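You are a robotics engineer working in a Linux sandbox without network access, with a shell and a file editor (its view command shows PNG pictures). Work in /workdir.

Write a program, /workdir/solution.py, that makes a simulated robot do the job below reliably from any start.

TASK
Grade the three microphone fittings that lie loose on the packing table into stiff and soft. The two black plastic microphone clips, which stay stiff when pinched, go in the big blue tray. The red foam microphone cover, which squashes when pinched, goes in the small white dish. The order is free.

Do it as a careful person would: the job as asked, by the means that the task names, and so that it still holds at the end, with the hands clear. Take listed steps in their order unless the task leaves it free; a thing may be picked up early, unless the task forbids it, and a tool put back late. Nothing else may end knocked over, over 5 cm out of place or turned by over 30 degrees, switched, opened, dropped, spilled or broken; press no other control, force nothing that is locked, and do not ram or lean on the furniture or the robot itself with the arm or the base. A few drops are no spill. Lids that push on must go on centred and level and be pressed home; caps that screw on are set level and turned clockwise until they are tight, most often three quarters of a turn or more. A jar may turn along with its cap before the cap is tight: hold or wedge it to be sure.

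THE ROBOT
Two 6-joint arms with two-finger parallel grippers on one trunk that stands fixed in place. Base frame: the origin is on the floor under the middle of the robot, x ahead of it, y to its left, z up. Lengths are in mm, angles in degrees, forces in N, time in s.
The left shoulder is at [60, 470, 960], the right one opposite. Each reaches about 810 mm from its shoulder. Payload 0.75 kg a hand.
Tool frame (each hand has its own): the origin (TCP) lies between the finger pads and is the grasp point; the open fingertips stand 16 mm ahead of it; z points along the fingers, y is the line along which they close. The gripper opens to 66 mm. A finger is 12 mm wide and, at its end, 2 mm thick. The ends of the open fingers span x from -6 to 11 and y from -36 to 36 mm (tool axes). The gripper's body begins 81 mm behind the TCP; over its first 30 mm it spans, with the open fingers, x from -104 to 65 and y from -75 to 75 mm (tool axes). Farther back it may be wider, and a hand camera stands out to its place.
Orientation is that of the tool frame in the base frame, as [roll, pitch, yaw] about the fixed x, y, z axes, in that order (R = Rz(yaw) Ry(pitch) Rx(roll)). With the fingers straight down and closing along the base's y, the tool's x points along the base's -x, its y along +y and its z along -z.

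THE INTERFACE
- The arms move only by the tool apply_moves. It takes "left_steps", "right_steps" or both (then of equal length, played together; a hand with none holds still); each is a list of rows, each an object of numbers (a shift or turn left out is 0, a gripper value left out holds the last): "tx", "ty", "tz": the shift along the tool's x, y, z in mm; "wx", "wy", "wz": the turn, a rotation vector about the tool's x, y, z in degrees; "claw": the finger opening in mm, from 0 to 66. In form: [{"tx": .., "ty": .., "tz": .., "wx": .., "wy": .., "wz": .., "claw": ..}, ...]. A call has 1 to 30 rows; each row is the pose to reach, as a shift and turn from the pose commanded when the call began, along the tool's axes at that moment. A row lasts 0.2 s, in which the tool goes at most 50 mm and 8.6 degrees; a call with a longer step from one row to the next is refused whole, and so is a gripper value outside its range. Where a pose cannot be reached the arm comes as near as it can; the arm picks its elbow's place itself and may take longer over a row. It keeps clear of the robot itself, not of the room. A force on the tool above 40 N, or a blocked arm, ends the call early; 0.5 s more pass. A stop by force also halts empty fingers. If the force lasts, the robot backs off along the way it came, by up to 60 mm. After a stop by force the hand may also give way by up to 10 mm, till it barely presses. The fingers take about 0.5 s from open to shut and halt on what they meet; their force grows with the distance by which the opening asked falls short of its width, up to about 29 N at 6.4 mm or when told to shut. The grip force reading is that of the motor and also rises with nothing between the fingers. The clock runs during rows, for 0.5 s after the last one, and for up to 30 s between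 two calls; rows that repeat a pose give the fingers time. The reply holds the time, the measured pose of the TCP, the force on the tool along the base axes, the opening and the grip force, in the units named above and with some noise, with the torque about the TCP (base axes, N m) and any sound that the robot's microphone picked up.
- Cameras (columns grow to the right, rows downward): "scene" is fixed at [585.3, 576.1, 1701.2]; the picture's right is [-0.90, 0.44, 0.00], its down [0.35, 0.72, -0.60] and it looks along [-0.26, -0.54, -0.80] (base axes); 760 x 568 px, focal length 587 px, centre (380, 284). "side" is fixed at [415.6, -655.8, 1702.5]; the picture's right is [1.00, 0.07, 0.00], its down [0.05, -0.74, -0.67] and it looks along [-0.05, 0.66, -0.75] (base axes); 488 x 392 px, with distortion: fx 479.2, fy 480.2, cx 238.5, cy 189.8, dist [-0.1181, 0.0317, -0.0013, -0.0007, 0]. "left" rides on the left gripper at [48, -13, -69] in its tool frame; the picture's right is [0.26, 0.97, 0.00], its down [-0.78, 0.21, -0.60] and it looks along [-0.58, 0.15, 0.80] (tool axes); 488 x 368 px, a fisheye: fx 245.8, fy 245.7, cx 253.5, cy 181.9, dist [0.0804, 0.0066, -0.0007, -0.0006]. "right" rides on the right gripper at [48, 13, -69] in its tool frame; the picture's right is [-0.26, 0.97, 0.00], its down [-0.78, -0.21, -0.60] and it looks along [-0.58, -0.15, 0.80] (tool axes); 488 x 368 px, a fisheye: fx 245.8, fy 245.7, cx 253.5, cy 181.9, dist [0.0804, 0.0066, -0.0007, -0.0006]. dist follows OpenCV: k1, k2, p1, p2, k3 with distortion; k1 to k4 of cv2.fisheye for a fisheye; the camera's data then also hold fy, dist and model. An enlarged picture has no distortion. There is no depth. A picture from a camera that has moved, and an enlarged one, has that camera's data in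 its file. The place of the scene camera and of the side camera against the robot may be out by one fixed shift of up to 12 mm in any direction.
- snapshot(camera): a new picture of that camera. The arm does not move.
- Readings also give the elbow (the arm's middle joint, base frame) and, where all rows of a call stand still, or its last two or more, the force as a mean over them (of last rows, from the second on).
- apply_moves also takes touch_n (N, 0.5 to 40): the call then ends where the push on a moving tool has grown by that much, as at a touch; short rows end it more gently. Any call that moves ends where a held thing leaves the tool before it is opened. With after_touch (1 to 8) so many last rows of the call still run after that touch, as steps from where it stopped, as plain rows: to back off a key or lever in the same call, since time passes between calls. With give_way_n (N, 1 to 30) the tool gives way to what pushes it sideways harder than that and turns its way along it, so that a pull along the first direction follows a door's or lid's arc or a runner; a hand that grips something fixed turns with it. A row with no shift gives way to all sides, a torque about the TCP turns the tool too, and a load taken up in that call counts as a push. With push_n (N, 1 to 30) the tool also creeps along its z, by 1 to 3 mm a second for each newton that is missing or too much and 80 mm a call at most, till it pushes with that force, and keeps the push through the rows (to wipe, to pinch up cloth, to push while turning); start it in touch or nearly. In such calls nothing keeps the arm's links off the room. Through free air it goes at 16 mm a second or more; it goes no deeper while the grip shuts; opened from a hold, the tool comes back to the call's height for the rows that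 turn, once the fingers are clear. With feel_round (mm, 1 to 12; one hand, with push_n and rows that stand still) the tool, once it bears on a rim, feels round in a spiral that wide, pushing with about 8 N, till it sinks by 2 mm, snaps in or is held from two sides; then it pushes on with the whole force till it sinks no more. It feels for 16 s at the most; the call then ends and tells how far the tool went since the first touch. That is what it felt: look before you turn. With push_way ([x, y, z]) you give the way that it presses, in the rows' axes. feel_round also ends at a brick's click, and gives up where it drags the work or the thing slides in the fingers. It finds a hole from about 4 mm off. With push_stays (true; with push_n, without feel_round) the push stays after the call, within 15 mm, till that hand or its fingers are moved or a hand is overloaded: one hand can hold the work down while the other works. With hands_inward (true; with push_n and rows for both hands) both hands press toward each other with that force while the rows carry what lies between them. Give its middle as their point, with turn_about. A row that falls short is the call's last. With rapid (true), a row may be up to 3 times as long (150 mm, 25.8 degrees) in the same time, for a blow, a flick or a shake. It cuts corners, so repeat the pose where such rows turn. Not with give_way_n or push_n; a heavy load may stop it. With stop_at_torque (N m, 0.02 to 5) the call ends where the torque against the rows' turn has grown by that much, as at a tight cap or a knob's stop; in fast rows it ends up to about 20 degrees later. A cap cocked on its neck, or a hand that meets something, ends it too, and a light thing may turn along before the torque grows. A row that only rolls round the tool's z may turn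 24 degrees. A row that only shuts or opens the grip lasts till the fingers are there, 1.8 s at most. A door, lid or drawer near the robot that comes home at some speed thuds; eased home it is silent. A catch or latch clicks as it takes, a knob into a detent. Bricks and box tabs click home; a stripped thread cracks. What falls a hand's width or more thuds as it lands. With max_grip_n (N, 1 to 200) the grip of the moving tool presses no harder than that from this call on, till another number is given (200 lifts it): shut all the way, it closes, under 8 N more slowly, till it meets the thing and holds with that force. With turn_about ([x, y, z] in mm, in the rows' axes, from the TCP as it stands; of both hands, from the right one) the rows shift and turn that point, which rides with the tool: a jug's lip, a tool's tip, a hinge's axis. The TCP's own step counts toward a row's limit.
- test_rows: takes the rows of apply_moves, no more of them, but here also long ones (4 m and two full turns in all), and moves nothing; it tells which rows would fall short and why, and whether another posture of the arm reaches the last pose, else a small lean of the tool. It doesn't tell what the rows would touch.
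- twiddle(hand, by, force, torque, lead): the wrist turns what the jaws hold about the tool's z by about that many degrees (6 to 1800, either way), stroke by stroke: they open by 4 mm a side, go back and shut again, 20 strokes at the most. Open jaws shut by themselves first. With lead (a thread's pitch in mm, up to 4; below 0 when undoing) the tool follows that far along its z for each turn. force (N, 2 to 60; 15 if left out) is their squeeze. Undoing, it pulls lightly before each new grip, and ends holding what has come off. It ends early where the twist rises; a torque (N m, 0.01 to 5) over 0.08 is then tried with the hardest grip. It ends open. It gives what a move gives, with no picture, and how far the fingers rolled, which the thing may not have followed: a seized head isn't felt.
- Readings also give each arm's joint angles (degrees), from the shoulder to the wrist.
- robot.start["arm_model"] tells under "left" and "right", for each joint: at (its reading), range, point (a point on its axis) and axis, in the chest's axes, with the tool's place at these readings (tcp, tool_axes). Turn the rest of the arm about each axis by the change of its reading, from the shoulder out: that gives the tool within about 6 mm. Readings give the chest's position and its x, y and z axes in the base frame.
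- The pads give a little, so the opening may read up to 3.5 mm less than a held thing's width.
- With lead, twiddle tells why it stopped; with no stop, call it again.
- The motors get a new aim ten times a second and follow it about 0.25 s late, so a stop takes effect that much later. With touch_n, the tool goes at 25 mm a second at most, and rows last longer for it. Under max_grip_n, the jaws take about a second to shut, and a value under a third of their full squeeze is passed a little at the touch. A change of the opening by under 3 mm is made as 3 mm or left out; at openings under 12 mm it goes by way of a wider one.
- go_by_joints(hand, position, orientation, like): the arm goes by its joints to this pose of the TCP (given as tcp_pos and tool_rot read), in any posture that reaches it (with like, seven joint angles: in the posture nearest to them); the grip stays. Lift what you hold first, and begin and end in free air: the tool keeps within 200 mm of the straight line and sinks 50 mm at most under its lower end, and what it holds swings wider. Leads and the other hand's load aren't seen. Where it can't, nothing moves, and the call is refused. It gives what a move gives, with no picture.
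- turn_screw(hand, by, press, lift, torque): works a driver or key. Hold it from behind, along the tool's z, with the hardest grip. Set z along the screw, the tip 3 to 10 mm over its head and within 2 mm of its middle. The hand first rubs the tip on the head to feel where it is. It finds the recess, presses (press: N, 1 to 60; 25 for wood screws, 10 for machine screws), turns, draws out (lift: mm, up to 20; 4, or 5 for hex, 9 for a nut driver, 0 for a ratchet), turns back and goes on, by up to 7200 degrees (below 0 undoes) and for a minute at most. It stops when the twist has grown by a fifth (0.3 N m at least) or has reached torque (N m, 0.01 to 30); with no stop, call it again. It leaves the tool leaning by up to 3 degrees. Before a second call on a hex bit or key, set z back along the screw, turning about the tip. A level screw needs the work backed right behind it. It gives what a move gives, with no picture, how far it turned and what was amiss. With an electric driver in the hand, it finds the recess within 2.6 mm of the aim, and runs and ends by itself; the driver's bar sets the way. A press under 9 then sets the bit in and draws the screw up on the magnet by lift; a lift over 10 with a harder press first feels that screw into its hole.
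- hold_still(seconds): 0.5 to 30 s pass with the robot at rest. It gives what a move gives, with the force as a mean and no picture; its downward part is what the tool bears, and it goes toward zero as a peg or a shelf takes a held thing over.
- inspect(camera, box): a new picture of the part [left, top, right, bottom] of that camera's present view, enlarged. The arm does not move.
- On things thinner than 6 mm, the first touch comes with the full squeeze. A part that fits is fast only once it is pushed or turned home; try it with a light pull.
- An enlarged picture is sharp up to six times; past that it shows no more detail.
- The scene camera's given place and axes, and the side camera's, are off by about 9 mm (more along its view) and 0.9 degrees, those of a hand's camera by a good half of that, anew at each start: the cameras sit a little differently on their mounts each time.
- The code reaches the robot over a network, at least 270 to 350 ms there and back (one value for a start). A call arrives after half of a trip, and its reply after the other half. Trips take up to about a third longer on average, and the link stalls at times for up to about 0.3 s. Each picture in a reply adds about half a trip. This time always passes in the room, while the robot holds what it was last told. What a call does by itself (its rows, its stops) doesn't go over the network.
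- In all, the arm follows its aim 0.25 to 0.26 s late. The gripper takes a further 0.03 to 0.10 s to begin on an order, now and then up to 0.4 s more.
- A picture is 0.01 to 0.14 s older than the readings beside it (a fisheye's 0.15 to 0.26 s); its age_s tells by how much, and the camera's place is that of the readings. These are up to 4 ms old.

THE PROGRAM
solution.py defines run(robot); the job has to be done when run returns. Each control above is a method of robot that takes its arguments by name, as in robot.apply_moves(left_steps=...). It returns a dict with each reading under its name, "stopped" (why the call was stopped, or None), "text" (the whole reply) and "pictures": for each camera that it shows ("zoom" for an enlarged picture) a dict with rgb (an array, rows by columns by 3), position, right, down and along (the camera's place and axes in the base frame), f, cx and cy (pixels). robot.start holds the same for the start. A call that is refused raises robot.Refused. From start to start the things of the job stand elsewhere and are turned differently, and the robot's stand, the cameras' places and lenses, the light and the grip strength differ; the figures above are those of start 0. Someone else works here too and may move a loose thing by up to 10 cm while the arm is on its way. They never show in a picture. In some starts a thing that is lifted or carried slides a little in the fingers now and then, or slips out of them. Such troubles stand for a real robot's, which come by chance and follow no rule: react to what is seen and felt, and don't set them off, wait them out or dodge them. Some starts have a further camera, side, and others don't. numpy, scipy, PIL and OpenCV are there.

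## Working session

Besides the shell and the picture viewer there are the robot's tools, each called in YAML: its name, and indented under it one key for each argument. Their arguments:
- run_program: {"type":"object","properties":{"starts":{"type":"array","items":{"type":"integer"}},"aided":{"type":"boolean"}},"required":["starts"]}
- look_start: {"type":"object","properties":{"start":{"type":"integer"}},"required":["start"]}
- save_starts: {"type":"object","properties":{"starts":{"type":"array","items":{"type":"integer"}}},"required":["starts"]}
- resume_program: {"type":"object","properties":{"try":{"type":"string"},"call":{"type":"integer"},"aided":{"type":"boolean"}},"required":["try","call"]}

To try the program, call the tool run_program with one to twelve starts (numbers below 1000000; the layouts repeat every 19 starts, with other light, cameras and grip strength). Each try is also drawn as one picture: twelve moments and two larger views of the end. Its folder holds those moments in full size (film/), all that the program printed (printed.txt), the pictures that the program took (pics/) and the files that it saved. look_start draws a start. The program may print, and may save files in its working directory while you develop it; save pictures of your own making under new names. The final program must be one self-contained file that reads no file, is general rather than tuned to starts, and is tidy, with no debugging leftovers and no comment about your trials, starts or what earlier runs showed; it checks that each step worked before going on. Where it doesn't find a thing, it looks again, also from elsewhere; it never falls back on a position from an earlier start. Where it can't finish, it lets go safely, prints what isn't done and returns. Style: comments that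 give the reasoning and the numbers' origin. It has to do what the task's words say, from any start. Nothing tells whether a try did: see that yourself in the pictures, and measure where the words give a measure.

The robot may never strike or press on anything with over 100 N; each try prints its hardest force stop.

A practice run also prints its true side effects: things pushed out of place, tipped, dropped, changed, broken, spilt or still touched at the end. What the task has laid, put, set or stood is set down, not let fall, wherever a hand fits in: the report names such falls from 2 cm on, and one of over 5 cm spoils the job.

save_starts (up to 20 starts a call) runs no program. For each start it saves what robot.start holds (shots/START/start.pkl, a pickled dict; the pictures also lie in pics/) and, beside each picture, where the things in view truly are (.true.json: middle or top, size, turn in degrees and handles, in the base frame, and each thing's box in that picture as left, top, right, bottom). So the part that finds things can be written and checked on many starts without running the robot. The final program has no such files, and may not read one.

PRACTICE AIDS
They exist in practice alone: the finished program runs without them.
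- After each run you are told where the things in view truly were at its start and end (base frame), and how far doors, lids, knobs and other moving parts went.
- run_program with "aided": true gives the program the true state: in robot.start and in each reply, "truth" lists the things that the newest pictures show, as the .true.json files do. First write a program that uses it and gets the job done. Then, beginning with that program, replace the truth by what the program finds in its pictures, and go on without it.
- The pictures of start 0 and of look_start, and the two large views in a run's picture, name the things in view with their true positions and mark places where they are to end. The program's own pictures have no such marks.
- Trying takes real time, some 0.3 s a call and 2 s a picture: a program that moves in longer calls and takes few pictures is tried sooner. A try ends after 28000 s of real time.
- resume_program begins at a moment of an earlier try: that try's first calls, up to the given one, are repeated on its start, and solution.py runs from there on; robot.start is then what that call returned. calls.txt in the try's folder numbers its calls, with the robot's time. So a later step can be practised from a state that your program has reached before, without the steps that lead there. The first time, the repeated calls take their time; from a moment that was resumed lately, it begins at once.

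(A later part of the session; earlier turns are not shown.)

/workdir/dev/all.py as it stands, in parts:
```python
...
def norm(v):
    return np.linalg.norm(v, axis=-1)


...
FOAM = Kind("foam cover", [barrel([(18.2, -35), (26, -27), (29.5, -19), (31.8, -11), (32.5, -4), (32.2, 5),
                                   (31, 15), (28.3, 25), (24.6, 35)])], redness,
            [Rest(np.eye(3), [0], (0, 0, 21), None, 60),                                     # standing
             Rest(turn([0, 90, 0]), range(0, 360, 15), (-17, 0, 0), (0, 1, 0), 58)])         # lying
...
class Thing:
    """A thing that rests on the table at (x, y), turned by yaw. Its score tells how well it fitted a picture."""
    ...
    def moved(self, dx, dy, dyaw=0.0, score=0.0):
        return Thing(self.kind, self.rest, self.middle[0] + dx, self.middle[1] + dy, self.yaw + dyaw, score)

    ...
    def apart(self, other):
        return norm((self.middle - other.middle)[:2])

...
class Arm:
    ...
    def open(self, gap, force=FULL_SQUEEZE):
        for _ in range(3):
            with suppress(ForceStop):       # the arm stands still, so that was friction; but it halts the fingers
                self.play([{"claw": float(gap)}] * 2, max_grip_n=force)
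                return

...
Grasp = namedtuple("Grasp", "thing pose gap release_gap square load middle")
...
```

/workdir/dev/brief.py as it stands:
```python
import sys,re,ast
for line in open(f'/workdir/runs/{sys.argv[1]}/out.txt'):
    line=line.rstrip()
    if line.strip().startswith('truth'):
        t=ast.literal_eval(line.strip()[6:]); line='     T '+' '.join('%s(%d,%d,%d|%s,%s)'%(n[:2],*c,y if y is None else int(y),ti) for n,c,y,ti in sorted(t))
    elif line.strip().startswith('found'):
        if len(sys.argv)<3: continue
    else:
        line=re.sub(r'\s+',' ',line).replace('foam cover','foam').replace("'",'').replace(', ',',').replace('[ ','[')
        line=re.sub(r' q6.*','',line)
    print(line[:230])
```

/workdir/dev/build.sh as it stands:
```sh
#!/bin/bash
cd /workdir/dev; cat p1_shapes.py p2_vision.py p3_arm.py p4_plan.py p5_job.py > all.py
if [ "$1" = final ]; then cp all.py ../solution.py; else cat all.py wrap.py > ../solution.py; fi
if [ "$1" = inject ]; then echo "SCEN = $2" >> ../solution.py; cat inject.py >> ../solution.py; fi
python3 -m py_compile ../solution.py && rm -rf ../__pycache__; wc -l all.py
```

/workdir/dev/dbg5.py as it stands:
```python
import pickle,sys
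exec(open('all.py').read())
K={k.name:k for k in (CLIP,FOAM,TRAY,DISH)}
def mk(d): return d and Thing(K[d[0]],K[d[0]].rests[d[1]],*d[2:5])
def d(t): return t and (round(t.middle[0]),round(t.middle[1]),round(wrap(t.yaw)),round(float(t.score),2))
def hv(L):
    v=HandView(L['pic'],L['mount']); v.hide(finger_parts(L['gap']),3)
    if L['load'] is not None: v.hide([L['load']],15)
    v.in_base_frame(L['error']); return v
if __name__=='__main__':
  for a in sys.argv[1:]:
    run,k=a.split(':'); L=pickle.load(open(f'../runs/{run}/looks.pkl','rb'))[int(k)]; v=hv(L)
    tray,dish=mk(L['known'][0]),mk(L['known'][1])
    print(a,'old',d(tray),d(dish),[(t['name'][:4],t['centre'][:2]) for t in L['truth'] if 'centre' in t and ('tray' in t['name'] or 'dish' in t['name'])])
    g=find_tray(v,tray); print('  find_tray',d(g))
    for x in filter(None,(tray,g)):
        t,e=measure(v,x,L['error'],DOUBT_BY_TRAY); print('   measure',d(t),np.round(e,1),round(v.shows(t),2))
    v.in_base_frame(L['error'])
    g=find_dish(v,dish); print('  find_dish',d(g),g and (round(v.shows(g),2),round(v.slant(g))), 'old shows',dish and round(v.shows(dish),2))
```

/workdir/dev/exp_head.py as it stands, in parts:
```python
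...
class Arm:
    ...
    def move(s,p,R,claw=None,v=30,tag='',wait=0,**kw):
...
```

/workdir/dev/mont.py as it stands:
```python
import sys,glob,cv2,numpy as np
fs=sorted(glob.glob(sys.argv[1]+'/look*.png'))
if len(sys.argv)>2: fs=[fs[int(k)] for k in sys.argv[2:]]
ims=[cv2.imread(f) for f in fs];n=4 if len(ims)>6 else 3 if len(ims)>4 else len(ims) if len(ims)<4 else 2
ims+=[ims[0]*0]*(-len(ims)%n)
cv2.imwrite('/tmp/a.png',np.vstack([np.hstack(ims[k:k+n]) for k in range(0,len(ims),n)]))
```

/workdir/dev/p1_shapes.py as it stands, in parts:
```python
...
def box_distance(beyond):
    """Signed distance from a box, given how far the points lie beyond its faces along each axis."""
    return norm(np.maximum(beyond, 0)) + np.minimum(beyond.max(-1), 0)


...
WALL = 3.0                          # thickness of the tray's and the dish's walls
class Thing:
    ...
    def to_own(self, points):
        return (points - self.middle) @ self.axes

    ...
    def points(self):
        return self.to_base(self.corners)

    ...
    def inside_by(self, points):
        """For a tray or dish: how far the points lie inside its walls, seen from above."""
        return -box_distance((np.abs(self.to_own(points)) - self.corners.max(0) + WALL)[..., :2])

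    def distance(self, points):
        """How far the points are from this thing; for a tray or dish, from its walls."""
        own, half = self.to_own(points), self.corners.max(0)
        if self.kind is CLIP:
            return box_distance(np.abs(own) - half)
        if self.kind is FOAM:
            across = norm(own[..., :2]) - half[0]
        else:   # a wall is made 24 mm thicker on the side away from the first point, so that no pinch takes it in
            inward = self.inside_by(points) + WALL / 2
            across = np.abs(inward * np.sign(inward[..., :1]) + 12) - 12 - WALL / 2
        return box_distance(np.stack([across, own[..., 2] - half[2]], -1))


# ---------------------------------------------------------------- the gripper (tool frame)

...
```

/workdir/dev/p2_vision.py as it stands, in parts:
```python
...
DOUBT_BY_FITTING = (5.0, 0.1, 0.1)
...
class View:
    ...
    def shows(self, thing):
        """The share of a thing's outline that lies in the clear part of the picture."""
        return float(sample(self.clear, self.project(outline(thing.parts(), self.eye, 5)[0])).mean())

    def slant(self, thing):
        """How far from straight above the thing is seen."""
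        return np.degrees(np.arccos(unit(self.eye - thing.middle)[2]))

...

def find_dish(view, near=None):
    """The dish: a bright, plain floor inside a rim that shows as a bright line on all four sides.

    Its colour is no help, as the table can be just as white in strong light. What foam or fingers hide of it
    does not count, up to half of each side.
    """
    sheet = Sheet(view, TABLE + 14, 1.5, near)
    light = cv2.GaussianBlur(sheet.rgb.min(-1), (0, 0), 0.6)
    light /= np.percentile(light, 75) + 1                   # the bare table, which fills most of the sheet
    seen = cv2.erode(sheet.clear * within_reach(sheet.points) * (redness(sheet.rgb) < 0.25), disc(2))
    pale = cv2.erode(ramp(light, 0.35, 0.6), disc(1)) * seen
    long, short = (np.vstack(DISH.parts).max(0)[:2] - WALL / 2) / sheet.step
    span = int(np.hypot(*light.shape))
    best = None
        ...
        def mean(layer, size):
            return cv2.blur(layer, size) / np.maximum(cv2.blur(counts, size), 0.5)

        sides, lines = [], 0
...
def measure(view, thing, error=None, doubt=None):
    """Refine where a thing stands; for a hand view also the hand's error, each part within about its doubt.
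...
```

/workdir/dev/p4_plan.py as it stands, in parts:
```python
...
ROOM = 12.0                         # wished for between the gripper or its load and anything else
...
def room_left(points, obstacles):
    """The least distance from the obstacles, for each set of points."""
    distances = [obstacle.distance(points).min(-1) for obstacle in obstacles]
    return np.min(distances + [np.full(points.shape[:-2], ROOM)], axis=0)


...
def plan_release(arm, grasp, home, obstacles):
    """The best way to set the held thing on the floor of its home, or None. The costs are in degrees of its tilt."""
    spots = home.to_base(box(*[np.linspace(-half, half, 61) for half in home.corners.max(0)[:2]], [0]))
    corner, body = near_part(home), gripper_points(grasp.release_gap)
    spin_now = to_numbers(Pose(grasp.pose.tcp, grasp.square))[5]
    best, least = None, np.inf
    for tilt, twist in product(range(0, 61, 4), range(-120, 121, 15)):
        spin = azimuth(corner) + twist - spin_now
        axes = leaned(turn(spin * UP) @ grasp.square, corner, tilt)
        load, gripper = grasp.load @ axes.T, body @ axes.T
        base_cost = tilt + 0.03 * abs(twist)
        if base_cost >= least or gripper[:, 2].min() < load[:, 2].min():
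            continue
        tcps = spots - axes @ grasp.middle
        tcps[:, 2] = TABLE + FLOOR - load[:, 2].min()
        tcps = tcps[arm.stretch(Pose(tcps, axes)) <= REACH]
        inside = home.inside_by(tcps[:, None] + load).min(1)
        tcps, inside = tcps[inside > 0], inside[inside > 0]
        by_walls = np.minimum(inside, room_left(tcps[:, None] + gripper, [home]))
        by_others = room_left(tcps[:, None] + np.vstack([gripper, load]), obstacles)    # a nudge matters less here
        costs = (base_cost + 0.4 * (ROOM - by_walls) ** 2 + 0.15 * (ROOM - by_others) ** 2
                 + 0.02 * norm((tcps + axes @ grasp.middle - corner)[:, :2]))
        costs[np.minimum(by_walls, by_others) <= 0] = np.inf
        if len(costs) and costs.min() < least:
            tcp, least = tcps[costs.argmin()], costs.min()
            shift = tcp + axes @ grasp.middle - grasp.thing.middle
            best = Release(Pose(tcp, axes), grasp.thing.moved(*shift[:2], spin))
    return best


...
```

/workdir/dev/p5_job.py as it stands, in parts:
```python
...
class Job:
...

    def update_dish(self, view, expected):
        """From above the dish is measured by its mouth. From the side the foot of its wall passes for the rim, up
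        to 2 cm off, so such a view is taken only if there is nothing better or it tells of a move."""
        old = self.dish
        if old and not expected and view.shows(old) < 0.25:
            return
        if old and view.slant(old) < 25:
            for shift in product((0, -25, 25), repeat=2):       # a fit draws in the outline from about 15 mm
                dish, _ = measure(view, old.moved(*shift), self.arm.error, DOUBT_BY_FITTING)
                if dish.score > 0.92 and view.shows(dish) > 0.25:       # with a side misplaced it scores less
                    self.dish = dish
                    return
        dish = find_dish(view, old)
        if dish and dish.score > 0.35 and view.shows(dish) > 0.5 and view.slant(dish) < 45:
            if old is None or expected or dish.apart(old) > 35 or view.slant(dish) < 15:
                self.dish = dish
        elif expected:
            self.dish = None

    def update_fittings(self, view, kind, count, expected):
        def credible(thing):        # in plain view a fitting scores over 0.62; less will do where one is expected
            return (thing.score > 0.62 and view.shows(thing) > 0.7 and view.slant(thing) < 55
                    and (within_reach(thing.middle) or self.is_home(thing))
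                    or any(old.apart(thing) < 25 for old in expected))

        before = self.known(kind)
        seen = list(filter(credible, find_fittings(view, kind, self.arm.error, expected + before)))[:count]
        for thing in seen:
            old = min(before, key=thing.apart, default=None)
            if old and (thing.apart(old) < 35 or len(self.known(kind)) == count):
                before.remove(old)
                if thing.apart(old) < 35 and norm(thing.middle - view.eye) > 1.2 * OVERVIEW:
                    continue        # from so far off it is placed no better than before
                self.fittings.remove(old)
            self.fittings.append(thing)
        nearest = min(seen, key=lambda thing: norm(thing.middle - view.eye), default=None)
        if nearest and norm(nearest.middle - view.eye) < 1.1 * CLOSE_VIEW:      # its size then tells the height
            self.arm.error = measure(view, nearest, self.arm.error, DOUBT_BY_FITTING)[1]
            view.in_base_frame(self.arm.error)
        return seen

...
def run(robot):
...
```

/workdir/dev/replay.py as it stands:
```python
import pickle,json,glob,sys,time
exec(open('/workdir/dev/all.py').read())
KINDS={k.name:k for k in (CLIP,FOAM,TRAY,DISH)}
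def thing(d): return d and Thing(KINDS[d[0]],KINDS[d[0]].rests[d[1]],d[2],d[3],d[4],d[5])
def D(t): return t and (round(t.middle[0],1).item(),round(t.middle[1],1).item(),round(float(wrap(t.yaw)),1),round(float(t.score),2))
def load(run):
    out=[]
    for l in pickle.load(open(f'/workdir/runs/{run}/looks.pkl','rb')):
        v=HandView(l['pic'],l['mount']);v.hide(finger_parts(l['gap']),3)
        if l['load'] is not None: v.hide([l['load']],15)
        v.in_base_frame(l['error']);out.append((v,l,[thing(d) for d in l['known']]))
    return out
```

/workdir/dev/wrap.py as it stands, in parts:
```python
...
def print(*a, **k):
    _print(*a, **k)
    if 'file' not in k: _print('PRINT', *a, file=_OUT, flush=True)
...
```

run_program:
  starts: [41,44,45,49]
  aided: true

```text
start 41: the program ran to its end; ended at 235 s after 128 calls; force stops 0; side effects: none; picture: runs/013_start41/film.png
truly, at the start (base frame, mm): microphone clip middle [392.0, 131.0, 878.0], turned -129.0 degrees; outgoing mail tray top [470.0, -110.0, 863.0], turned 90.0 degrees; microphone clip middle [507.0, 187.0, 878.0], turned 159.0 degrees; foam windscreen middle [420.0, 220.0, 895.0]; pick dish top [420.0, 360.0, 863.0], turned 90.0 degrees; outgoing mail tray middle [470.0, -110.0, 885.0], turned 90.0 degrees; pick dish middle [420.0, 360.0, 867.0], turned 90.0 degrees; rubber stamp middle [415.0, -330.0, 896.0], turned -90.0 degrees; postal scale tare key middle [657.0, 80.0, 893.0], slid to -0.0 (shut 0.0, open 3.0)
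truly, at the end (base frame, mm): microphone clip middle [483.0, -26.0, 881.0], turned -175.0 degrees; outgoing mail tray top [470.0, -110.0, 863.0], turned 90.0 degrees; microphone clip middle [427.0, -34.0, 881.0], turned -144.0 degrees; foam windscreen middle [422.0, 359.0, 898.0]; pick dish top [420.0, 360.0, 863.0], turned 90.0 degrees; rubber stamp middle [415.0, -430.0, 896.0], turned -90.0 degrees; rubber stamp middle [415.0, -330.0, 896.0], turned -90.0 degrees; pick dish middle [420.0, 360.0, 867.0], turned 90.0 degrees; print transfer middle [385.0, 700.0, 860.0], its own corners [[335.0, 765.0, 860.0], [335.0, 635.0, 860.0], [435.0, 635.0, 860.0], [435.0, 765.0, 860.0]], 100% lying open; sealer timer knob middle [556.0, 628.0, 885.0], turned to 0.0 degrees (shut 0.0, open 270.0); ink pad middle [585.0, -360.0, 868.0], turned -90.0 degrees; sealer arm middle [714.0, 610.0, 992.0], turned to -0.0 degrees (shut 0.0, open 22.0)
truly, parts that move: postal scale tare key slides from 0 (shut) to 3 (open) mm: -0 at the start, -0 to -0 on the way, -0 at the end; sealer timer knob turns from 0 (shut) to 270 (open) degrees: 0 at the start, 0 to 0 on the way, 0 at the end; sealer arm turns from 0 (shut) to 22 (open) degrees: -0 at the start, -0 to -0 on the way, -0 at the end; postal scale power key slides from 0 (shut) to 3 (open) mm: -0 at the start, -0 to -0 on the way, -0 at the end; postage print key slides from 0 (shut) to 3 (open) mm: -0 at the start, -0 to -0 on the way, -0 at the end; scale pan slides from 0 (shut) to 10 (open) mm: 0.6 at the start, 0.6 to 0.6 on the way, 0.6 at the end
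INJECT move foam
Trying again, as the foam cover is no longer where it was.
The foam cover, 60 mm wide, pinches to 8 mm: soft.
INJECT move dish
INJECT move clip
INJECT late clip
Trying again, as the pinch on the clip ended at 0 mm.
The clip, 34 mm wide, pinches to 33 mm: stiff.
INJECT move tray
The clip, 34 mm wide, pinches to 33 mm: stiff.
Done: 1 of 1 foam cover(s) in the white dish.
Done: 2 of 2 clip(s) in the blue tray.

start 44: the program ran to its end; ended at 204 s after 114 calls; force stops 1, the hardest at 40 N; side effects: none; picture: runs/013_start44/film.png
truly, at the start (base frame, mm): microphone clip middle [355.0, 101.0, 878.0], turned 40.0 degrees; outgoing mail tray top [520.0, -110.0, 863.0], turned 90.0 degrees; microphone clip middle [584.0, 157.0, 878.0], turned -97.0 degrees; foam windscreen middle [470.0, 220.0, 895.0]; pick dish top [470.0, 360.0, 863.0], turned 90.0 degrees; outgoing mail tray middle [520.0, -110.0, 885.0], turned 90.0 degrees; pick dish middle [470.0, 360.0, 867.0], turned 90.0 degrees; rubber stamp middle [465.0, -330.0, 896.0], turned -90.0 degrees
truly, at the end (base frame, mm): microphone clip middle [473.0, -33.0, 881.0], turned 39.0 degrees; outgoing mail tray top [520.0, -110.0, 863.0], turned 90.0 degrees; microphone clip middle [536.0, -33.0, 881.0], turned -171.0 degrees; foam windscreen middle [473.0, 357.0, 898.0]; pick dish top [470.0, 360.0, 863.0], turned 90.0 degrees; rubber stamp middle [465.0, -430.0, 896.0], turned -90.0 degrees; rubber stamp middle [465.0, -330.0, 896.0], turned -90.0 degrees; print transfer middle [435.0, 700.0, 860.0], its own corners [[385.0, 765.0, 860.0], [385.0, 635.0, 860.0], [485.0, 635.0, 860.0], [485.0, 765.0, 860.0]], 100% lying open; pick dish middle [470.0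, 360.0, 867.0], turned 90.0 degrees; sealer timer knob middle [606.0, 628.0, 885.0], turned to 0.0 degrees (shut 0.0, open 270.0); ink pad middle [635.0, -360.0, 868.0], turned -90.0 degrees
truly, parts that move: sealer timer knob turns from 0 (shut) to 270 (open) degrees: 0 at the start, 0 to 0 on the way, 0 at the end; postal scale tare key slides from 0 (shut) to 3 (open) mm: -0 at the start, -0 to -0 on the way, -0 at the end; postal scale power key slides from 0 (shut) to 3 (open) mm: -0 at the start, -0 to -0 on the way, -0 at the end; postage print key slides from 0 (shut) to 3 (open) mm: -0 at the start, -0 to -0 on the way, -0 at the end; sealer arm turns from 0 (shut) to 22 (open) degrees: -0 at the start, -0 to -0 on the way, -0 at the end; scale pan slides from 0 (shut) to 10 (open) mm: 0.6 at the start, 0.6 to 0.6 on the way, 0.6 at the end
INJECT move foam
The foam cover, 60 mm wide, pinches to 5 mm: soft.
INJECT move dish
INJECT move clip
INJECT late clip
Trying again, as the pinch on the clip ended at 0 mm.
The clip, 34 mm wide, pinches to 33 mm: stiff.
INJECT move tray
The clip, 34 mm wide, pinches to 33 mm: stiff.
Done: 1 of 1 foam cover(s) in the white dish.
Done: 2 of 2 clip(s) in the blue tray.

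start 45: the program ran to its end; ended at 291 s after 155 calls; force stops 2, the hardest at 40 N; side effects: none; picture: runs/013_start45/film.png
truly, at the start (base frame, mm): microphone clip middle [446.0, 75.0, 878.0], turned 110.0 degrees; outgoing mail tray top [520.0, -160.0, 863.0], turned 90.0 degrees; microphone clip middle [595.0, 109.0, 878.0], turned -38.0 degrees; foam windscreen middle [470.0, 170.0, 895.0]; pick dish top [470.0, 310.0, 863.0], turned 90.0 degrees; pick dish middle [470.0, 310.0, 867.0], turned 90.0 degrees; outgoing mail tray middle [520.0, -160.0, 885.0], turned 90.0 degrees; rubber stamp middle [465.0, -380.0, 896.0], turned -90.0 degrees; postal scale power key middle [707.0, 190.0, 893.0], slid to -0.0 (shut 0.0, open 3.0)
truly, at the end (base frame, mm): microphone clip middle [474.0, -68.0, 881.0], turned 37.0 degrees; outgoing mail tray top [520.0, -160.0, 863.0], turned 90.0 degrees; microphone clip middle [546.0, -141.0, 881.0], turned -138.0 degrees; foam windscreen middle [477.0, 303.0, 900.0]; pick dish top [470.0, 304.0, 863.0], turned 90.0 degrees; rubber stamp middle [465.0, -380.0, 896.0], turned -90.0 degrees; rubber stamp middle [465.0, -480.0, 896.0], turned -90.0 degrees; print transfer middle [435.0, 650.0, 860.0], its own corners [[385.0, 715.0, 860.0], [385.0, 585.0, 860.0], [485.0, 585.0, 860.0], [485.0, 715.0, 860.0]], 100% lying open; pick dish middle [470.0, 304.0, 867.0], turned 90.0 degrees; sealer timer knob middle [606.0, 578.0, 885.0], turned to 0.0 degrees (shut 0.0, open 270.0); ink pad middle [635.0, -410.0, 868.0], turned -90.0 degrees; outgoing mail tray middle [520.0, -160.0, 885.0], turned 90.0 degrees
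truly, parts that move: postal scale power key slides from 0 (shut) to 3 (open) mm: -0 at the start, -0 to -0 on the way, -0 at the end; sealer timer knob turns from 0 (shut) to 270 (open) degrees: 0 at the start, 0 to 0 on the way, 0 at the end; postal scale tare key slides from 0 (shut) to 3 (open) mm: -0 at the start, -0 to -0 on the way, -0 at the end; postage print key slides from 0 (shut) to 3 (open) mm: -0 at the start, -0 to -0 on the way, -0 at the end; sealer arm turns from 0 (shut) to 22 (open) degrees: -0 at the start, -0 to -0 on the way, -0 at the end; scale pan slides from 0 (shut) to 10 (open) mm: 0.6 at the start, 0.6 to 0.6 on the way, 0.6 at the end
INJECT move foam
The foam cover, 60 mm wide, pinches to 6 mm: soft.
INJECT move dish
The foam cover, 60 mm wide, pinches to 6 mm: soft.
INJECT move clip
Trying again, as the fingers cannot get at the clip.
INJECT late clip
Trying again, as the pinch on the clip ended at 0 mm.
The clip, 34 mm wide, pinches to 33 mm: stiff.
INJECT move tray
The clip, 34 mm wide, pinches to 33 mm: stiff.
Done: 1 of 1 foam cover(s) in the white dish.
Done: 2 of 2 clip(s) in the blue tray.

start 49: the program ran to its end; ended at 282 s after 147 calls; force stops 5, the hardest at 40 N; side effects: none; picture: runs/013_start49/film.png
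truly, at the start (base frame, mm): microphone clip middle [442.0, 98.0, 878.0], turned -73.0 degrees; outgoing mail tray top [520.0, -160.0, 863.0], turned 90.0 degrees; microphone clip middle [574.0, 46.0, 878.0], turned 3.0 degrees; foam windscreen middle [470.0, 170.0, 895.0]; pick dish top [470.0, 310.0, 863.0], turned 90.0 degrees; pick dish middle [470.0, 310.0, 867.0], turned 90.0 degrees; outgoing mail tray middle [520.0, -160.0, 885.0], turned 90.0 degrees; rubber stamp middle [465.0, -380.0, 896.0], turned -90.0 degrees; postal scale power key middle [707.0, 190.0, 893.0], slid to -0.0 (shut 0.0, open 3.0)
truly, at the end (base frame, mm): microphone clip middle [537.0, -146.0, 881.0], turned -145.0 degrees; outgoing mail tray top [522.0, -159.0, 863.0], turned 90.0 degrees; microphone clip middle [480.0, -76.0, 881.0], turned 7.0 degrees; foam windscreen middle [472.0, 312.0, 898.0]; pick dish top [470.0, 310.0, 863.0], turned 90.0 degrees; rubber stamp middle [465.0, -480.0, 896.0], turned -90.0 degrees; rubber stamp middle [465.0, -380.0, 896.0], turned -90.0 degrees; print transfer middle [435.0, 650.0, 860.0], its own corners [[385.0, 715.0, 860.0], [385.0, 585.0, 860.0], [485.0, 585.0, 860.0], [485.0, 715.0, 860.0]], 100% lying open; pick dish middle [470.0, 310.0, 867.0], turned 90.0 degrees; sealer timer knob middle [606.0, 578.0, 885.0], turned to 0.0 degrees (shut 0.0, open 270.0); ink pad middle [635.0, -410.0, 868.0], turned -90.0 degrees; outgoing mail tray middle [522.0, -159.0, 885.0], turned 90.0 degrees
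truly, parts that move: postal scale power key slides from 0 (shut) to 3 (open) mm: -0 at the start, -0 to -0 on the way, -0 at the end; sealer timer knob turns from 0 (shut) to 270 (open) degrees: 0 at the start, 0 to 0 on the way, 0 at the end; postal scale tare key slides from 0 (shut) to 3 (open) mm: -0 at the start, -0 to -0 on the way, -0 at the end; postage print key slides from 0 (shut) to 3 (open) mm: -0 at the start, -0 to -0 on the way, -0 at the end; sealer arm turns from 0 (shut) to 22 (open) degrees: -0 at the start, -0 to -0 on the way, -0 at the end; scale pan slides from 0 (shut) to 10 (open) mm: 0.6 at the start, 0.6 to 0.6 on the way, 0.6 at the end
INJECT move foam
Trying again, as the foam cover is no longer where it was.
The foam cover, 60 mm wide, pinches to 6 mm: soft.
INJECT move dish
INJECT move clip
Trying again, as the fingers cannot get at the clip.
INJECT late clip
Trying again, as the pinch on the clip ended at 0 mm.
The clip, 34 mm wide, pinches to 33 mm: stiff.
INJECT move tray
Trying again, as the left hand was stopped in row 3 (left hand): the force on the tool passed its limit at 40 N (the readings are from after the stop); the commanded pose is now the measured one.
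The clip, 34 mm wide, pinches to 33 mm: stiff.
Done: 1 of 1 foam cover(s) in the white dish.
Done: 2 of 2 clip(s) in the blue tray.
```

```bash
cd /workdir/dev; python3 brief.py 013_start45 | awk '/INJECT move dish/{f=1} /INJECT move clip/{f=0} f' | sed 's/\[(clip.*foam/[..foam/; s/mi([^)]*) //g; s/ou([^)]*)//; s/err \[[^]]*\] ([^)]*)//' | cut -c1-110 | grep -v "glide\|call.*claw"; echo; python3 brief.py 013_start49 | grep -B3 -A1 STOP | cut -c1-100 | grep -v "^ *T \|LOOK"
```

```text
PRINT INJECT move dish
== place call 22
 release [474 389 929 0 0 -11] (foam,0,471.3,389.0,-5,0.0) tilt 0 room 12
LOOK 7 call 26  (471.3,389.0,88,0.0) [(clip,0,595.2,97.0,-41,1.01),(clip,0,441.6,69.4,108,0.72)]
     T fo(474,388,956|None,None)  pi(470,310,867|90,0)
LOOK 8 call 28  (471.3,389.0,88,0.0) [(clip,0,595.2,97.0,-41,1.01),(clip,0,441.6,69.4,108,0.72)]
     T fo(467,403,1070|None,None)  pi(470,310,867|90,0)
LOOK 9 call 30  (471.3,389.0,88,0.0) [(clip,0,595.2,97.0,-41,1.01),(clip,0,438.9,68.5,109,0.94)]
     T fo(468,261,1061|None,None)  pi(470,310,867|90,0)
LOOK 10 call 32  (471.3,389.0,88,0.0) [(clip,0,595.2,97.0,-41,1.01),(clip,0,438.9,68.5,109,0.94)]
     T fo(471,545,1061|None,None)  pi(470,310,867|90,0)
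 release [474 389 929 0 0 -11] (foam,0,471.3,389.0,-5,0.0) tilt 0 room 12
== set_down call 33
== check_home call 40
LOOK 11 call 42  (463.6,310.0,88,0.71) [..foam,1,469.6,416.1,-101,0.72)]
     T fo(471,408,897|None,None)  pi(470,304,867|90,0)
LOOK 12 call 44  (468.1,304.1,88,0.57) [..foam,1,469.6,416.1,-101,0.72)]
     T fo(471,408,897|None,None) pi(470,304,867|90,0)
== pick call 44
 grasp [469 414 920 0 0 -101] roll 0 twist -93 room 12
LOOK 13 call 47  (468.1,304.1,88,0.57) [..foam,0,470.0,416.3,-1,0.93)]
     T fo(471,408,897|None,None)  pi(470,304,867|90,0)
 grasp [470 414 926 0 0 -97] roll 0 twist -90 room 12
LOOK 14 call 50  (468.1,304.1,88,0.57) [..foam,0,470.5,416.2,-1,0.79)]
     T fo(471,408,897|None,None)  pi(470,304,867|90,0)
 grasp [470 414 926 0 0 -97] roll 0 twist -90 room 12
PRINT The foam,60 mm wide,pinches to 6 mm: soft.
== place call 52
 release [470 303 929 0 0 -22] (foam,0,468.1,304.1,75,0.0) tilt 0 room 12
LOOK 15 call 57  (470.4,302.9,87,0.97) [(clip,0,595.2,97.0,-41,1.01),(clip,0,438.9,68.5,109,0.94)]
     T fo(477,304,926|None,None) pi(470,304,867|90,0)
 release [473 302 929 0 0 -22] (foam,0,470.4,302.9,75,0.0) tilt 0 room 12
== set_down call 58
== check_home call 65
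LOOK 16 call 67  (466.9,304.2,89,0.93) [..foam,0,471.7,302.8,76,0.71)]
     T fo(477,303,900|None,None)  pi(470,304,867|90,0)
== pick call 67

 glide 89 [509 -134 990 -47 -35 -53] D 591 miss [1.2 -1.6 -11.6] 1.0deg F 3 gap 32.9
 call 90 gap 32.9 F 28.0 STOP stopped in row 3 (left hand): the force on the tool passed its limit a
PRINT Trying again,as the left hand was stopped in row 3 (left hand): the force on the tool passed i
--
 glide 92 [511 -132 929 -43 -32 -53] D 591 miss [0.3 0.1 0.6] 0.3deg F 19 gap 32.9
 call 94 gap 32.9 F 27.7 STOP stopped in row 2 (left hand): the force on the tool passed its limit a
 call 95 gap 32.9 F 28.1 STOP stopped in row 2 (left hand): the force on the tool passed its limit a
 call 96 gap 32.9 F 28.1 STOP stopped in row 2 (left hand): the force on the tool passed its limit a
 glide 97 [511 -132 990 -47 -35 -53] D 590 miss [0.7 0.1 -31.3] 2.5deg F 23 gap 32.9
--
 glide 106 [525 -122 894 -41 -32 -52] D 591 miss [-0.2 -1.5 2.6] 0.3deg F 8 gap 34.0
 call 107 ({claw: 44.0},{max_grip_n: 200}) gap 43.9 F 0.1 {}
 glide 108 [525 -124 956 -44 -34 -52] D 591 miss [-2.2 3.8 -54.3] 4.8deg F 10 gap 43.9
 call 109 gap 43.9 F 0.1 STOP stopped in row 3 (left hand): the force on the tool passed its limit a
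 glide 110 [525 -124 956 -44 -34 -52] D 591 miss [-0.6 1.9 -25.1] 2.3deg F 11 gap 43.9
```

```bash
cd /workdir/dev; python3 dbg5.py 013_start45:8 013_start45:9 013_start45:10 | grep -v "measure\|find_tray"; python3 mont.py ../runs/013_start45 8 9 10
```

```text
013_start45:8 old (512, -172, 88, 0.0) (471, 389, 88, 0.0) [('pick', [470.0, 310.0]), ('outg', [520.0, -160.0])]
  find_dish None None old shows 0.15
013_start45:9 old (512, -172, 88, 0.0) (471, 389, 88, 0.0) [('pick', [470.0, 310.0]), ('outg', [520.0, -160.0])]
  find_dish None None old shows 0.49
013_start45:10 old (512, -172, 88, 0.0) (471, 389, 88, 0.0) [('pick', [470.0, 310.0]), ('outg', [520.0, -160.0])]
  find_dish None None old shows 0.6
```

View /tmp/a.png

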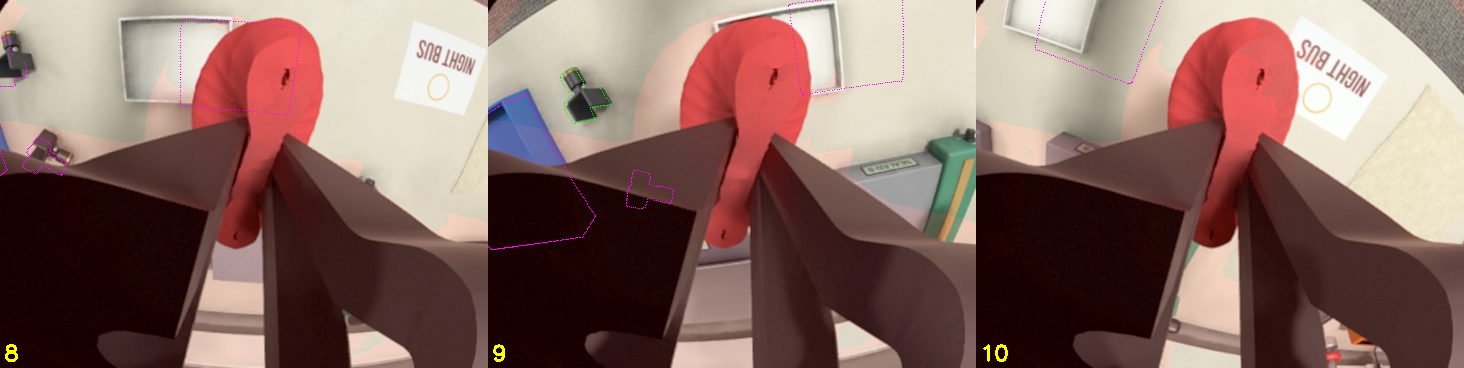

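```bash
cd /workdir/dev; python3 - <<'EOF'
def sub(f,old,new):
    s=open(f).read(); assert s.count(old)==1,(f,old,s.count(old)); open(f,'w').write(s.replace(old,new))
sub('p2_vision.py','def find_dish(view, near=None):','def find_dish(view, near=None, credit=0.0):')
sub('p2_vision.py','''    does not count, up to half of each side.
''','''    does not count, up to half of each side; the rest is given the credit, where a clear line scores 1.
''')
sub('p2_vision.py','''            return cv2.blur(layer, size) / np.maximum(cv2.blur(counts, size), 0.5)
''','''            share = cv2.blur(counts, size)
            return (cv2.blur(layer, size) + credit * np.maximum(0.5 - share, 0)) / np.maximum(share, 0.5)
''')
s=open('p5_job.py').read()
old=s[s.index('    def update_dish('):s.index('    def update_fittings(')]
sub('p5_job.py',old,'''    def update_dish(self, view, expected):
        """From above the dish is measured by its mouth. From the side the foot of its wall passes for the rim, up
        to 2 cm off, so such a view is taken only if there is nothing better or it tells of a move."""
        old = self.dish
        bound_for_it = self.grasp and self.grasp.thing.kind is FOAM     # the cover then hides a side of it
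        if old and not expected and not bound_for_it and view.shows(old) < 0.4:
            return
        if old and view.slant(old) < 25:
            for shift in product((0, -25, 25), repeat=2):       # a fit draws in the outline from about 15 mm
                dish, _ = measure(view, old.moved(*shift), self.arm.error, DOUBT_BY_FITTING)
                if dish.score > 0.92 and view.shows(dish) > 0.25:       # with a side misplaced it scores less
                    self.dish = dish
                    return
        dish = find_dish(view, old, 0.15 if bound_for_it else 0)
        least_score, least_share = (0.2, 0.2) if bound_for_it else (0.35, 0.5)
        if dish and dish.score > least_score and view.shows(dish) > least_share and view.slant(dish) < 45:
            if old is None or expected or dish.apart(old) > 35 or view.slant(dish) < 15:
                self.dish = dish
        elif expected:
            self.dish = None

''')
EOF
./build.sh; cat > dbg6.py <<'EOF'
import glob,os
from multiprocessing import Pool
exec(open('replay.py').read())
cv2.setNumThreads(1)
class R: start={'pictures':{'left':None}}
def one(run):
    o=[];L=load(run)
    for k,(v,l,kn) in enumerate(L):
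        if l['load'] is None or len(l['load'])<100: continue
        tr=[t for t in l['truth'] or [] if t['name'].startswith('pick') and 'centre' in t]
        j=Job(R); j.dish=kn[1]; j.arm.error=l['error']; j.grasp=Grasp(Thing(FOAM,FOAM.rests[0],0,0,0),*[None]*6)
        j.update_dish(v,False)
        o.append('%d:'%k+('-' if j.dish is kn[1] else '%.0f/%.2f'%(j.dish.apart(kn[1]),j.dish.score)+('/err%.0f'%norm(j.dish.middle[:2]-tr[0]['centre'][:2]) if tr else '')))
    return run[:3]+'_'+run[9:]+'['+' '.join(o)+']'
runs=sorted(os.path.basename(os.path.dirname(p)) for p in glob.glob('../runs/0*/looks.pkl') if p[8:11]>='008')
print(*Pool(2).map(one,runs))
EOF
python3 dbg6.py
```

```text
1237 all.py
008_0[5:5/1.00/err9] 008_1[7:3/1.00/err3] 008_11[5:4/1.00/err4] 008_16[4:6/0.99/err5] 008_4[5:14/1.00/err3] 008_9[5:4/0.93/err4] 009_11[6:1/1.00/err4] 009_16[5:1/1.00/err4] 009_22[5:2/1.00/err10] 009_24[6:8/1.00/err2] 009_29[6:2/0.94/err4] 009_34[5:2/1.00/err6] 010_102[5:1/1.00] 010_121[6:2/1.00] 010_144[5:5/1.00] 010_167[5:1/1.00] 010_180[6:2/1.00] 010_203[6:3/0.95] 010_215[6:2/1.00] 010_239[5:1/1.00] 011_40[11:1/0.98/err3] 011_43[11:2/1.00/err1] 011_47[10:1/1.00/err2] 011_52[10:2/1.00/err1] 012_41[8:58/0.29/err1] 012_44[36:- 48:2/1.00/err4] 012_45[7:76/0.26/err5 12:2/1.00/err1] 012_49[9:48/0.94/err8] 013_41[9:64/0.34/err4 10:61/0.38/err6 11:58/0.96/err3 12:1/0.99/err3] 013_44[7:37/1.00/err1 8:1/1.00/err1] 013_45[7:76/0.35/err6 8:73/0.39/err9 9:- 10:67/0.29/err20 15:3/0.97/err1] 013_49[9:48/1.00/err9 10:8/1.00/err3]
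```

```bash
cd /workdir/dev; python3 - <<'EOF'
def sub(f,old,new):
    s=open(f).read(); assert s.count(old)==1,(f,old,s.count(old)); open(f,'w').write(s.replace(old,new))
s=open('p1_shapes.py').read()
old=s[s.index('    def distance(self, points):'):s.index('# ---------------------------------------------------------------- the gripper')]
sub('p1_shapes.py',old,'''    def wall_distance(self, points):
        """For a tray or dish: how far the points are from its walls."""
        across = np.abs(self.inside_by(points) + WALL / 2) - WALL / 2
        return box_distance(np.stack([across, points[..., 2] - self.points()[:, 2].max()], -1))

    def distance(self, points):
        """How far the points are from the solid box or cylinder round this thing."""
        own, half = np.abs(self.to_own(points)), self.corners.max(0)
        if self.kind is FOAM:
            own, half = np.stack([norm(own[..., :2]), own[..., 2]], -1), half[1:]
        return box_distance(own - half)


''')
sub('p4_plan.py','''        by_walls = np.minimum(inside, room_left(tcps[:, None] + gripper, [home]))
''','''        by_walls = np.minimum(np.minimum(inside, ROOM), home.wall_distance(tcps[:, None] + gripper).min(1))
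''')
EOF
./build.sh; python3 evalplan.py > /tmp/plan_after.txt; diff <(sed 's/ [0-9]*s .*//' /tmp/plan_before.txt) <(sed 's/ [0-9]*s .*//' /tmp/plan_after.txt) && echo same; python3 brief.py 013_start49 | awk '/INJECT move tray/{f=1} f' | cut -c1-105 | grep -v "^ *T \|LOOK\|claw" | head -40
```

```text
1237 all.py
1,19c1,19
<  0 G l12 r  0 tw  -3 rm12 > (413, -85) l24 t12 tw  3 rm12 | G l12 r  0 tw  50 rm12 > (441, -27) l16 t 4 tw -2 rm12 | G l 0 r  0 tw  30 rm12 
<  1 G l 0 r  0 tw   8 rm12 > (481,  42) l 8 t 8 tw-36 rm12 | G l 0 r  0 tw   8 rm12 > (419,  23) l 0 t 0 tw -0 rm12 | G l 0 r  0 tw  30 rm12 
<  2 G l12 r  0 tw -59 rm12 > (478,  -6) l19 t 8 tw-36 rm12 | G l12 r  0 tw  60 rm12 > (416, -33) l12 t 0 tw  1 rm12 | G l 0 r  0 tw  30 rm12 
<  3 G l12 r  0 tw   7 rm12 > (478,  -6) l19 t 8 tw-36 rm12 | G l12 r  0 tw 100 rm12 > (416, -33) l12 t 0 tw  1 rm12 | G l 0 r  0 tw  30 rm12 
<  4 G l24 r  0 tw  47 rm12 > (492, -72) l36 t12 tw-21 rm10 | G l32 r -3 tw -70 rm12 > (424, -81) l32 t 0 tw -0 rm12 | G l 0 r  0 tw  30 rm12 
<  5 G l24 r  0 tw  34 rm12 > (492, -77) l36 t12 tw -5 rm12 | G l24 r  0 tw  58 rm12 > (421, -81) l24 t 0 tw  0 rm12 | G l 0 r  0 tw  30 rm12 
<  6 G l20 r  0 tw   1 rm12 > (466, -79) l32 t12 tw  3 rm12 | G l20 r  0 tw  24 rm12 > (495, -21) l24 t 4 tw-17 rm12 | G l 0 r  0 tw  30 rm12 
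<  7 G l32 r  0 tw  65 rm12 > (539, -71) l48 t16 tw-21 rm10 | G l36 r 18 tw  82 rm12 > (470, -74) l32 t 0 tw-15 rm10 | G l 0 r  0 tw  30 rm12 
<  8 G l12 r  0 tw  11 rm12 > (478,  -6) l19 t 8 tw-36 rm12 | G l12 r  0 tw  46 rm12 > (418, -25) l12 t 0 tw -0 rm12 | G l 0 r  0 tw  30 rm12 
<  9 G l12 r  0 tw 119 rm12 > (444,-115) l36 t24 tw  0 rm12 | G l34 r 12 tw  80 rm12 > (411, -74) l32 t 0 tw-45 rm12 | G l 0 r  0 tw  30 rm12 
< 10 G l24 r  0 tw -48 rm12 > (492, -77) l36 t12 tw -5 rm12 | G l24 r  0 tw  34 rm12 > (421, -81) l24 t 0 tw  0 rm12 | G l 0 r  0 tw  30 rm12 
< 11 G l32 r  0 tw  63 rm12 > (521,-112) l52 t20 tw 15 rm11 | G l44 r  0 tw -47 rm12 > (477, -89) l44 t 0 tw-30 rm 9 | G l 0 r  0 tw  30 rm12 
< 12 G l12 r  0 tw  39 rm12 > (478,  -6) l19 t 8 tw-36 rm12 | G l12 r  0 tw  77 rm12 > (418, -25) l12 t 0 tw -0 rm12 | G l 0 r  0 tw  30 rm12 
< 13 G l24 r  0 tw   2 rm12 > (492, -72) l36 t12 tw-21 rm10 | G l24 r  0 tw  36 rm12 > (421, -77) l24 t 0 tw -0 rm12 | G l 0 r  0 tw  30 rm12 
< 14 G l12 r  0 tw  83 rm12 > (478,  -6) l19 t 8 tw-36 rm12 | G l12 r  0 tw -71 rm12 > (418, -25) l12 t 0 tw -0 rm12 | G l 0 r  0 tw  30 rm12 
< 15 G l24 r  0 tw  -8 rm12 > (492, -77) l36 t12 tw -5 rm12 | G l26 r  9 tw  84 rm10 > (421, -77) l24 t 0 tw -0 rm12 | G l 0 r  0 tw  30 rm12 
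< 16 G l21 r  6 tw  75 rm10 > (479, -31) l28 t12 tw-122 rm12 | G l12 r  0 tw  22 rm12 > (414,  -8) l12 t 0 tw-31 rm10 | G l 0 r  0 tw  30 rm12 
< 17 G l12 r  0 tw  49 rm12 > (413, -85) l24 t12 tw  3 rm12 | G l24 r -3 tw -68 rm12 > (443, -28) l24 t 0 tw -2 rm12 | G l 0 r  0 tw  30 rm12 
< 18 G l12 r  0 tw   5 rm12 > (478,  -6) l19 t 8 tw-36 rm12 | G l12 r  0 tw  70 rm12 > (418, -25) l12 t 0 tw -0 rm12 | G l 0 r  0 tw  30 rm12 
---
>  0 G l12 r  0 tw  -3 rm12 > (413, -85) l24 t12 tw  3 rm-18 | G l12 r  0 tw  50 rm12 > (441, -27) l16 t 4 tw -2 rm-23 | G l 0 r  0 tw  30 rm12 
>  1 G l 0 r  0 tw   8 rm12 > (481,  42) l 8 t 8 tw-36 rm-25 | G l 0 r  0 tw   8 rm12 > (419,  23) l 0 t 0 tw -0 rm-24 | G l 0 r  0 tw  30 rm12 
>  2 G l12 r  0 tw -59 rm12 > (478,  -6) l19 t 8 tw-36 rm-24 | G l12 r  0 tw  60 rm12 > (416, -33) l12 t 0 tw  1 rm-25 | G l 0 r  0 tw  30 rm12 
>  3 G l12 r  0 tw   7 rm12 > (478,  -6) l19 t 8 tw-36 rm-24 | G l12 r  0 tw 100 rm12 > (416, -33) l12 t 0 tw  1 rm-25 | G l 0 r  0 tw  30 rm12 
>  4 G l24 r  0 tw  47 rm12 > (492, -72) l36 t12 tw-21 rm-24 | G l32 r -3 tw -70 rm12 > (424, -81) l32 t 0 tw -0 rm-24 | G l 0 r  0 tw  30 rm12 
>  5 G l24 r  0 tw  34 rm12 > (492, -77) l36 t12 tw -5 rm-18 | G l24 r  0 tw  58 rm12 > (421, -81) l24 t 0 tw  0 rm-24 | G l 0 r  0 tw  30 rm12 
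>  6 G l20 r  0 tw   1 rm12 > (466, -79) l32 t12 tw  3 rm-18 | G l20 r  0 tw  24 rm12 > (495, -21) l24 t 4 tw-17 rm-24 | G l 0 r  0 tw  30 rm12 
>  7 G l32 r  0 tw  65 rm12 > (539, -71) l48 t16 tw-21 rm-18 | G l36 r 18 tw  82 rm12 > (470, -74) l32 t 0 tw-15 rm-24 | G l 0 r  0 tw  30 rm12 
>  8 G l12 r  0 tw  11 rm12 > (478,  -6) l19 t 8 tw-36 rm-24 | G l12 r  0 tw  46 rm12 > (418, -25) l12 t 0 tw -0 rm-25 | G l 0 r  0 tw  30 rm12 
>  9 G l12 r  0 tw 119 rm12 > (444,-115) l36 t24 tw  0 rm-23 | G l34 r 12 tw  80 rm12 > (411, -74) l32 t 0 tw-45 rm-24 | G l 0 r  0 tw  30 rm12 
> 10 G l24 r  0 tw -48 rm12 > (492, -77) l36 t12 tw -5 rm-18 | G l24 r  0 tw  34 rm12 > (421, -81) l24 t 0 tw  0 rm-24 | G l 0 r  0 tw  30 rm12 
> 11 G l32 r  0 tw  63 rm12 > (521,-112) l52 t20 tw 15 rm-25 | G l44 r  0 tw -47 rm12 > (477, -89) l44 t 0 tw-30 rm-24 | G l 0 r  0 tw  30 rm12 
> 12 G l12 r  0 tw  39 rm12 > (478,  -6) l19 t 8 tw-36 rm-24 | G l12 r  0 tw  77 rm12 > (418, -25) l12 t 0 tw -0 rm-25 | G l 0 r  0 tw  30 rm12 
> 13 G l24 r  0 tw   2 rm12 > (492, -72) l36 t12 tw-21 rm-24 | G l24 r  0 tw  36 rm12 > (421, -77) l24 t 0 tw -0 rm-24 | G l 0 r  0 tw  30 rm12 
> 14 G l12 r  0 tw  83 rm12 > (478,  -6) l19 t 8 tw-36 rm-24 | G l12 r  0 tw -71 rm12 > (418, -25) l12 t 0 tw -0 rm-25 | G l 0 r  0 tw  30 rm12 
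> 15 G l24 r  0 tw  -8 rm12 > (492, -77) l36 t12 tw -5 rm-18 | G l26 r  9 tw  84 rm10 > (421, -77) l24 t 0 tw -0 rm-24 | G l 0 r  0 tw  30 rm12 
> 16 G l21 r  6 tw  75 rm10 > (479, -31) l28 t12 tw-122 rm-24 | G l12 r  0 tw  22 rm12 > (414,  -8) l12 t 0 tw-31 rm-25 | G l 0 r  0 tw  30 rm12 
> 17 G l12 r  0 tw  49 rm12 > (413, -85) l24 t12 tw  3 rm-18 | G l24 r -3 tw -68 rm12 > (443, -28) l24 t 0 tw -2 rm-24 | G l 0 r  0 tw  30 rm12 
> 18 G l12 r  0 tw   5 rm12 > (478,  -6) l19 t 8 tw-36 rm-24 | G l12 r  0 tw  70 rm12 > (418, -25) l12 t 0 tw -0 rm-25 | G l 0 r  0 tw  30 rm12 
PRINT INJECT move tray
== place call 75
 release [498 -14 902 -26 -19 -54] (clip,0,507.7,-27.2,-144,0.0) tilt 0 room 12
 glide 76 [428 96 979 11 -30 20] D 517 miss [-2.2 2.1 -25.4] 2.5deg F 9 gap 32.9
 glide 77 [428 96 979 11 -30 20] D 517 miss [0. 0.4 -0. ] 0.3deg F 8 gap 32.9
 glide 78 [498 -14 979 -26 -19 -54] D 571 miss [-1. 1. 26.5] 1.8deg F 26 gap 32.9
 glide 79 [498 -14 979 -26 -19 -54] D 571 miss [2.5 -0.9 3.3] 0.5deg F 20 gap 32.9
 glide 81 [384 52 1095 -13 -9 -54] D 569 miss [3.4 -2.7 -25.1] 1.9deg F 8 gap 32.9
 glide 82 [384 52 1095 -13 -9 -54] D 569 miss [-0.2 1.1 0.3] 0.4deg F 8 gap 32.9
 glide 84 [370 -52 1069 -26 -15 -61] D 573 miss [-3.8 6. 24.4] 1.7deg F 26 gap 32.9
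 glide 85 [370 -52 1069 -26 -15 -61] D 573 miss [0.8 -2. 1.7] 0.7deg F 27 gap 32.9
 release [511 -132 898 -42 -31 -53] (clip,0,524.7,-150.5,-143,0.0) tilt 20 room 12
 glide 87 [511 -132 979 -46 -34 -53] D 592 miss [-2.1 -2.4 -4.5] 0.7deg F 30 gap 32.9
 glide 89 [509 -134 990 -47 -35 -53] D 591 miss [1.2 -1.6 -11.6] 1.0deg F 3 gap 32.9
 call 90 gap 32.9 F 28.0 STOP stopped in row 3 (left hand): the force on the tool passed its limit at 40 
PRINT Trying again,as the left hand was stopped in row 3 (left hand): the force on the tool passed its li
== recover call 90
== place call 91
 release [511 -132 898 -42 -31 -53] (clip,0,524.7,-150.5,-143,0.0) tilt 20 room 12
 glide 92 [511 -132 929 -43 -32 -53] D 591 miss [0.3 0.1 0.6] 0.3deg F 19 gap 32.9
 call 94 gap 32.9 F 27.7 STOP stopped in row 2 (left hand): the force on the tool passed its limit at 40 
 call 95 gap 32.9 F 28.1 STOP stopped in row 2 (left hand): the force on the tool passed its limit at 40 
 call 96 gap 32.9 F 28.1 STOP stopped in row 2 (left hand): the force on the tool passed its limit at 40 
 glide 97 [511 -132 990 -47 -35 -53] D 590 miss [0.7 0.1 -31.3] 2.5deg F 23 gap 32.9
 glide 98 [511 -132 990 -47 -35 -53] D 590 miss [0.7 -0.2 1.7] 0.3deg F 34 gap 32.9
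 glide 99 [419 9 1081 -19 -14 -53] D 577 miss [-3.1 1.4 2.3] 0.9deg F 8 gap 32.9
 release [525 -122 898 -41 -32 -52] (clip,0,539.5,-140.3,-142,0.0) tilt 20 room 11
 glide 101 [525 -122 979 -45 -35 -52] D 590 miss [1.4 4. 29. ] 1.4deg F 31 gap 32.9
 glide 102 [525 -122 979 -45 -35 -52] D 590 miss [2.1 -1.3 7. ] 1.3deg F 7 gap 32.9
== set_down call 102
 glide 103 [525 -122 928 -42 -33 -52] D 592 miss [-1.4 0.3 -5.3] 0.6deg F 28 gap 32.9
 glide 104 [525 -122 894 -41 -32 -52] D 591 miss [0.3 -3.7 20.5] 1.8deg F 26 gap 32.9
 glide 106 [525 -122 894 -41 -32 -52] D 591 miss [-0.2 -1.5 2.6] 0.3deg F 8 gap 34.0
 glide 108 [525 -124 956 -44 -34 -52] D 591 miss [-2.2 3.8 -54.3] 4.8deg F 10 gap 43.9
 call 109 gap 43.9 F 0.1 STOP stopped in row 3 (left hand): the force on the tool passed its limit at 40 
 glide 110 [525 -124 956 -44 -34 -52] D 591 miss [-0.6 1.9 -25.1] 2.3deg F 11 gap 43.9
 glide 111 [525 -124 956 -44 -34 -52] D 591 miss [0.3 1.1 -18.4] 1.4deg F 9 gap 43.9
 glide 112 [525 -124 956 -44 -34 -52] D 591 miss [0.2 -0.5 4.6] 0.6deg F 33 gap 43.9
== check_home call 113
 glide 114 [525 -124 990 -46 -36 -53] D 592 miss [-0.4 -0.2 -1.7] 0.1deg F 36 gap 65.9
```

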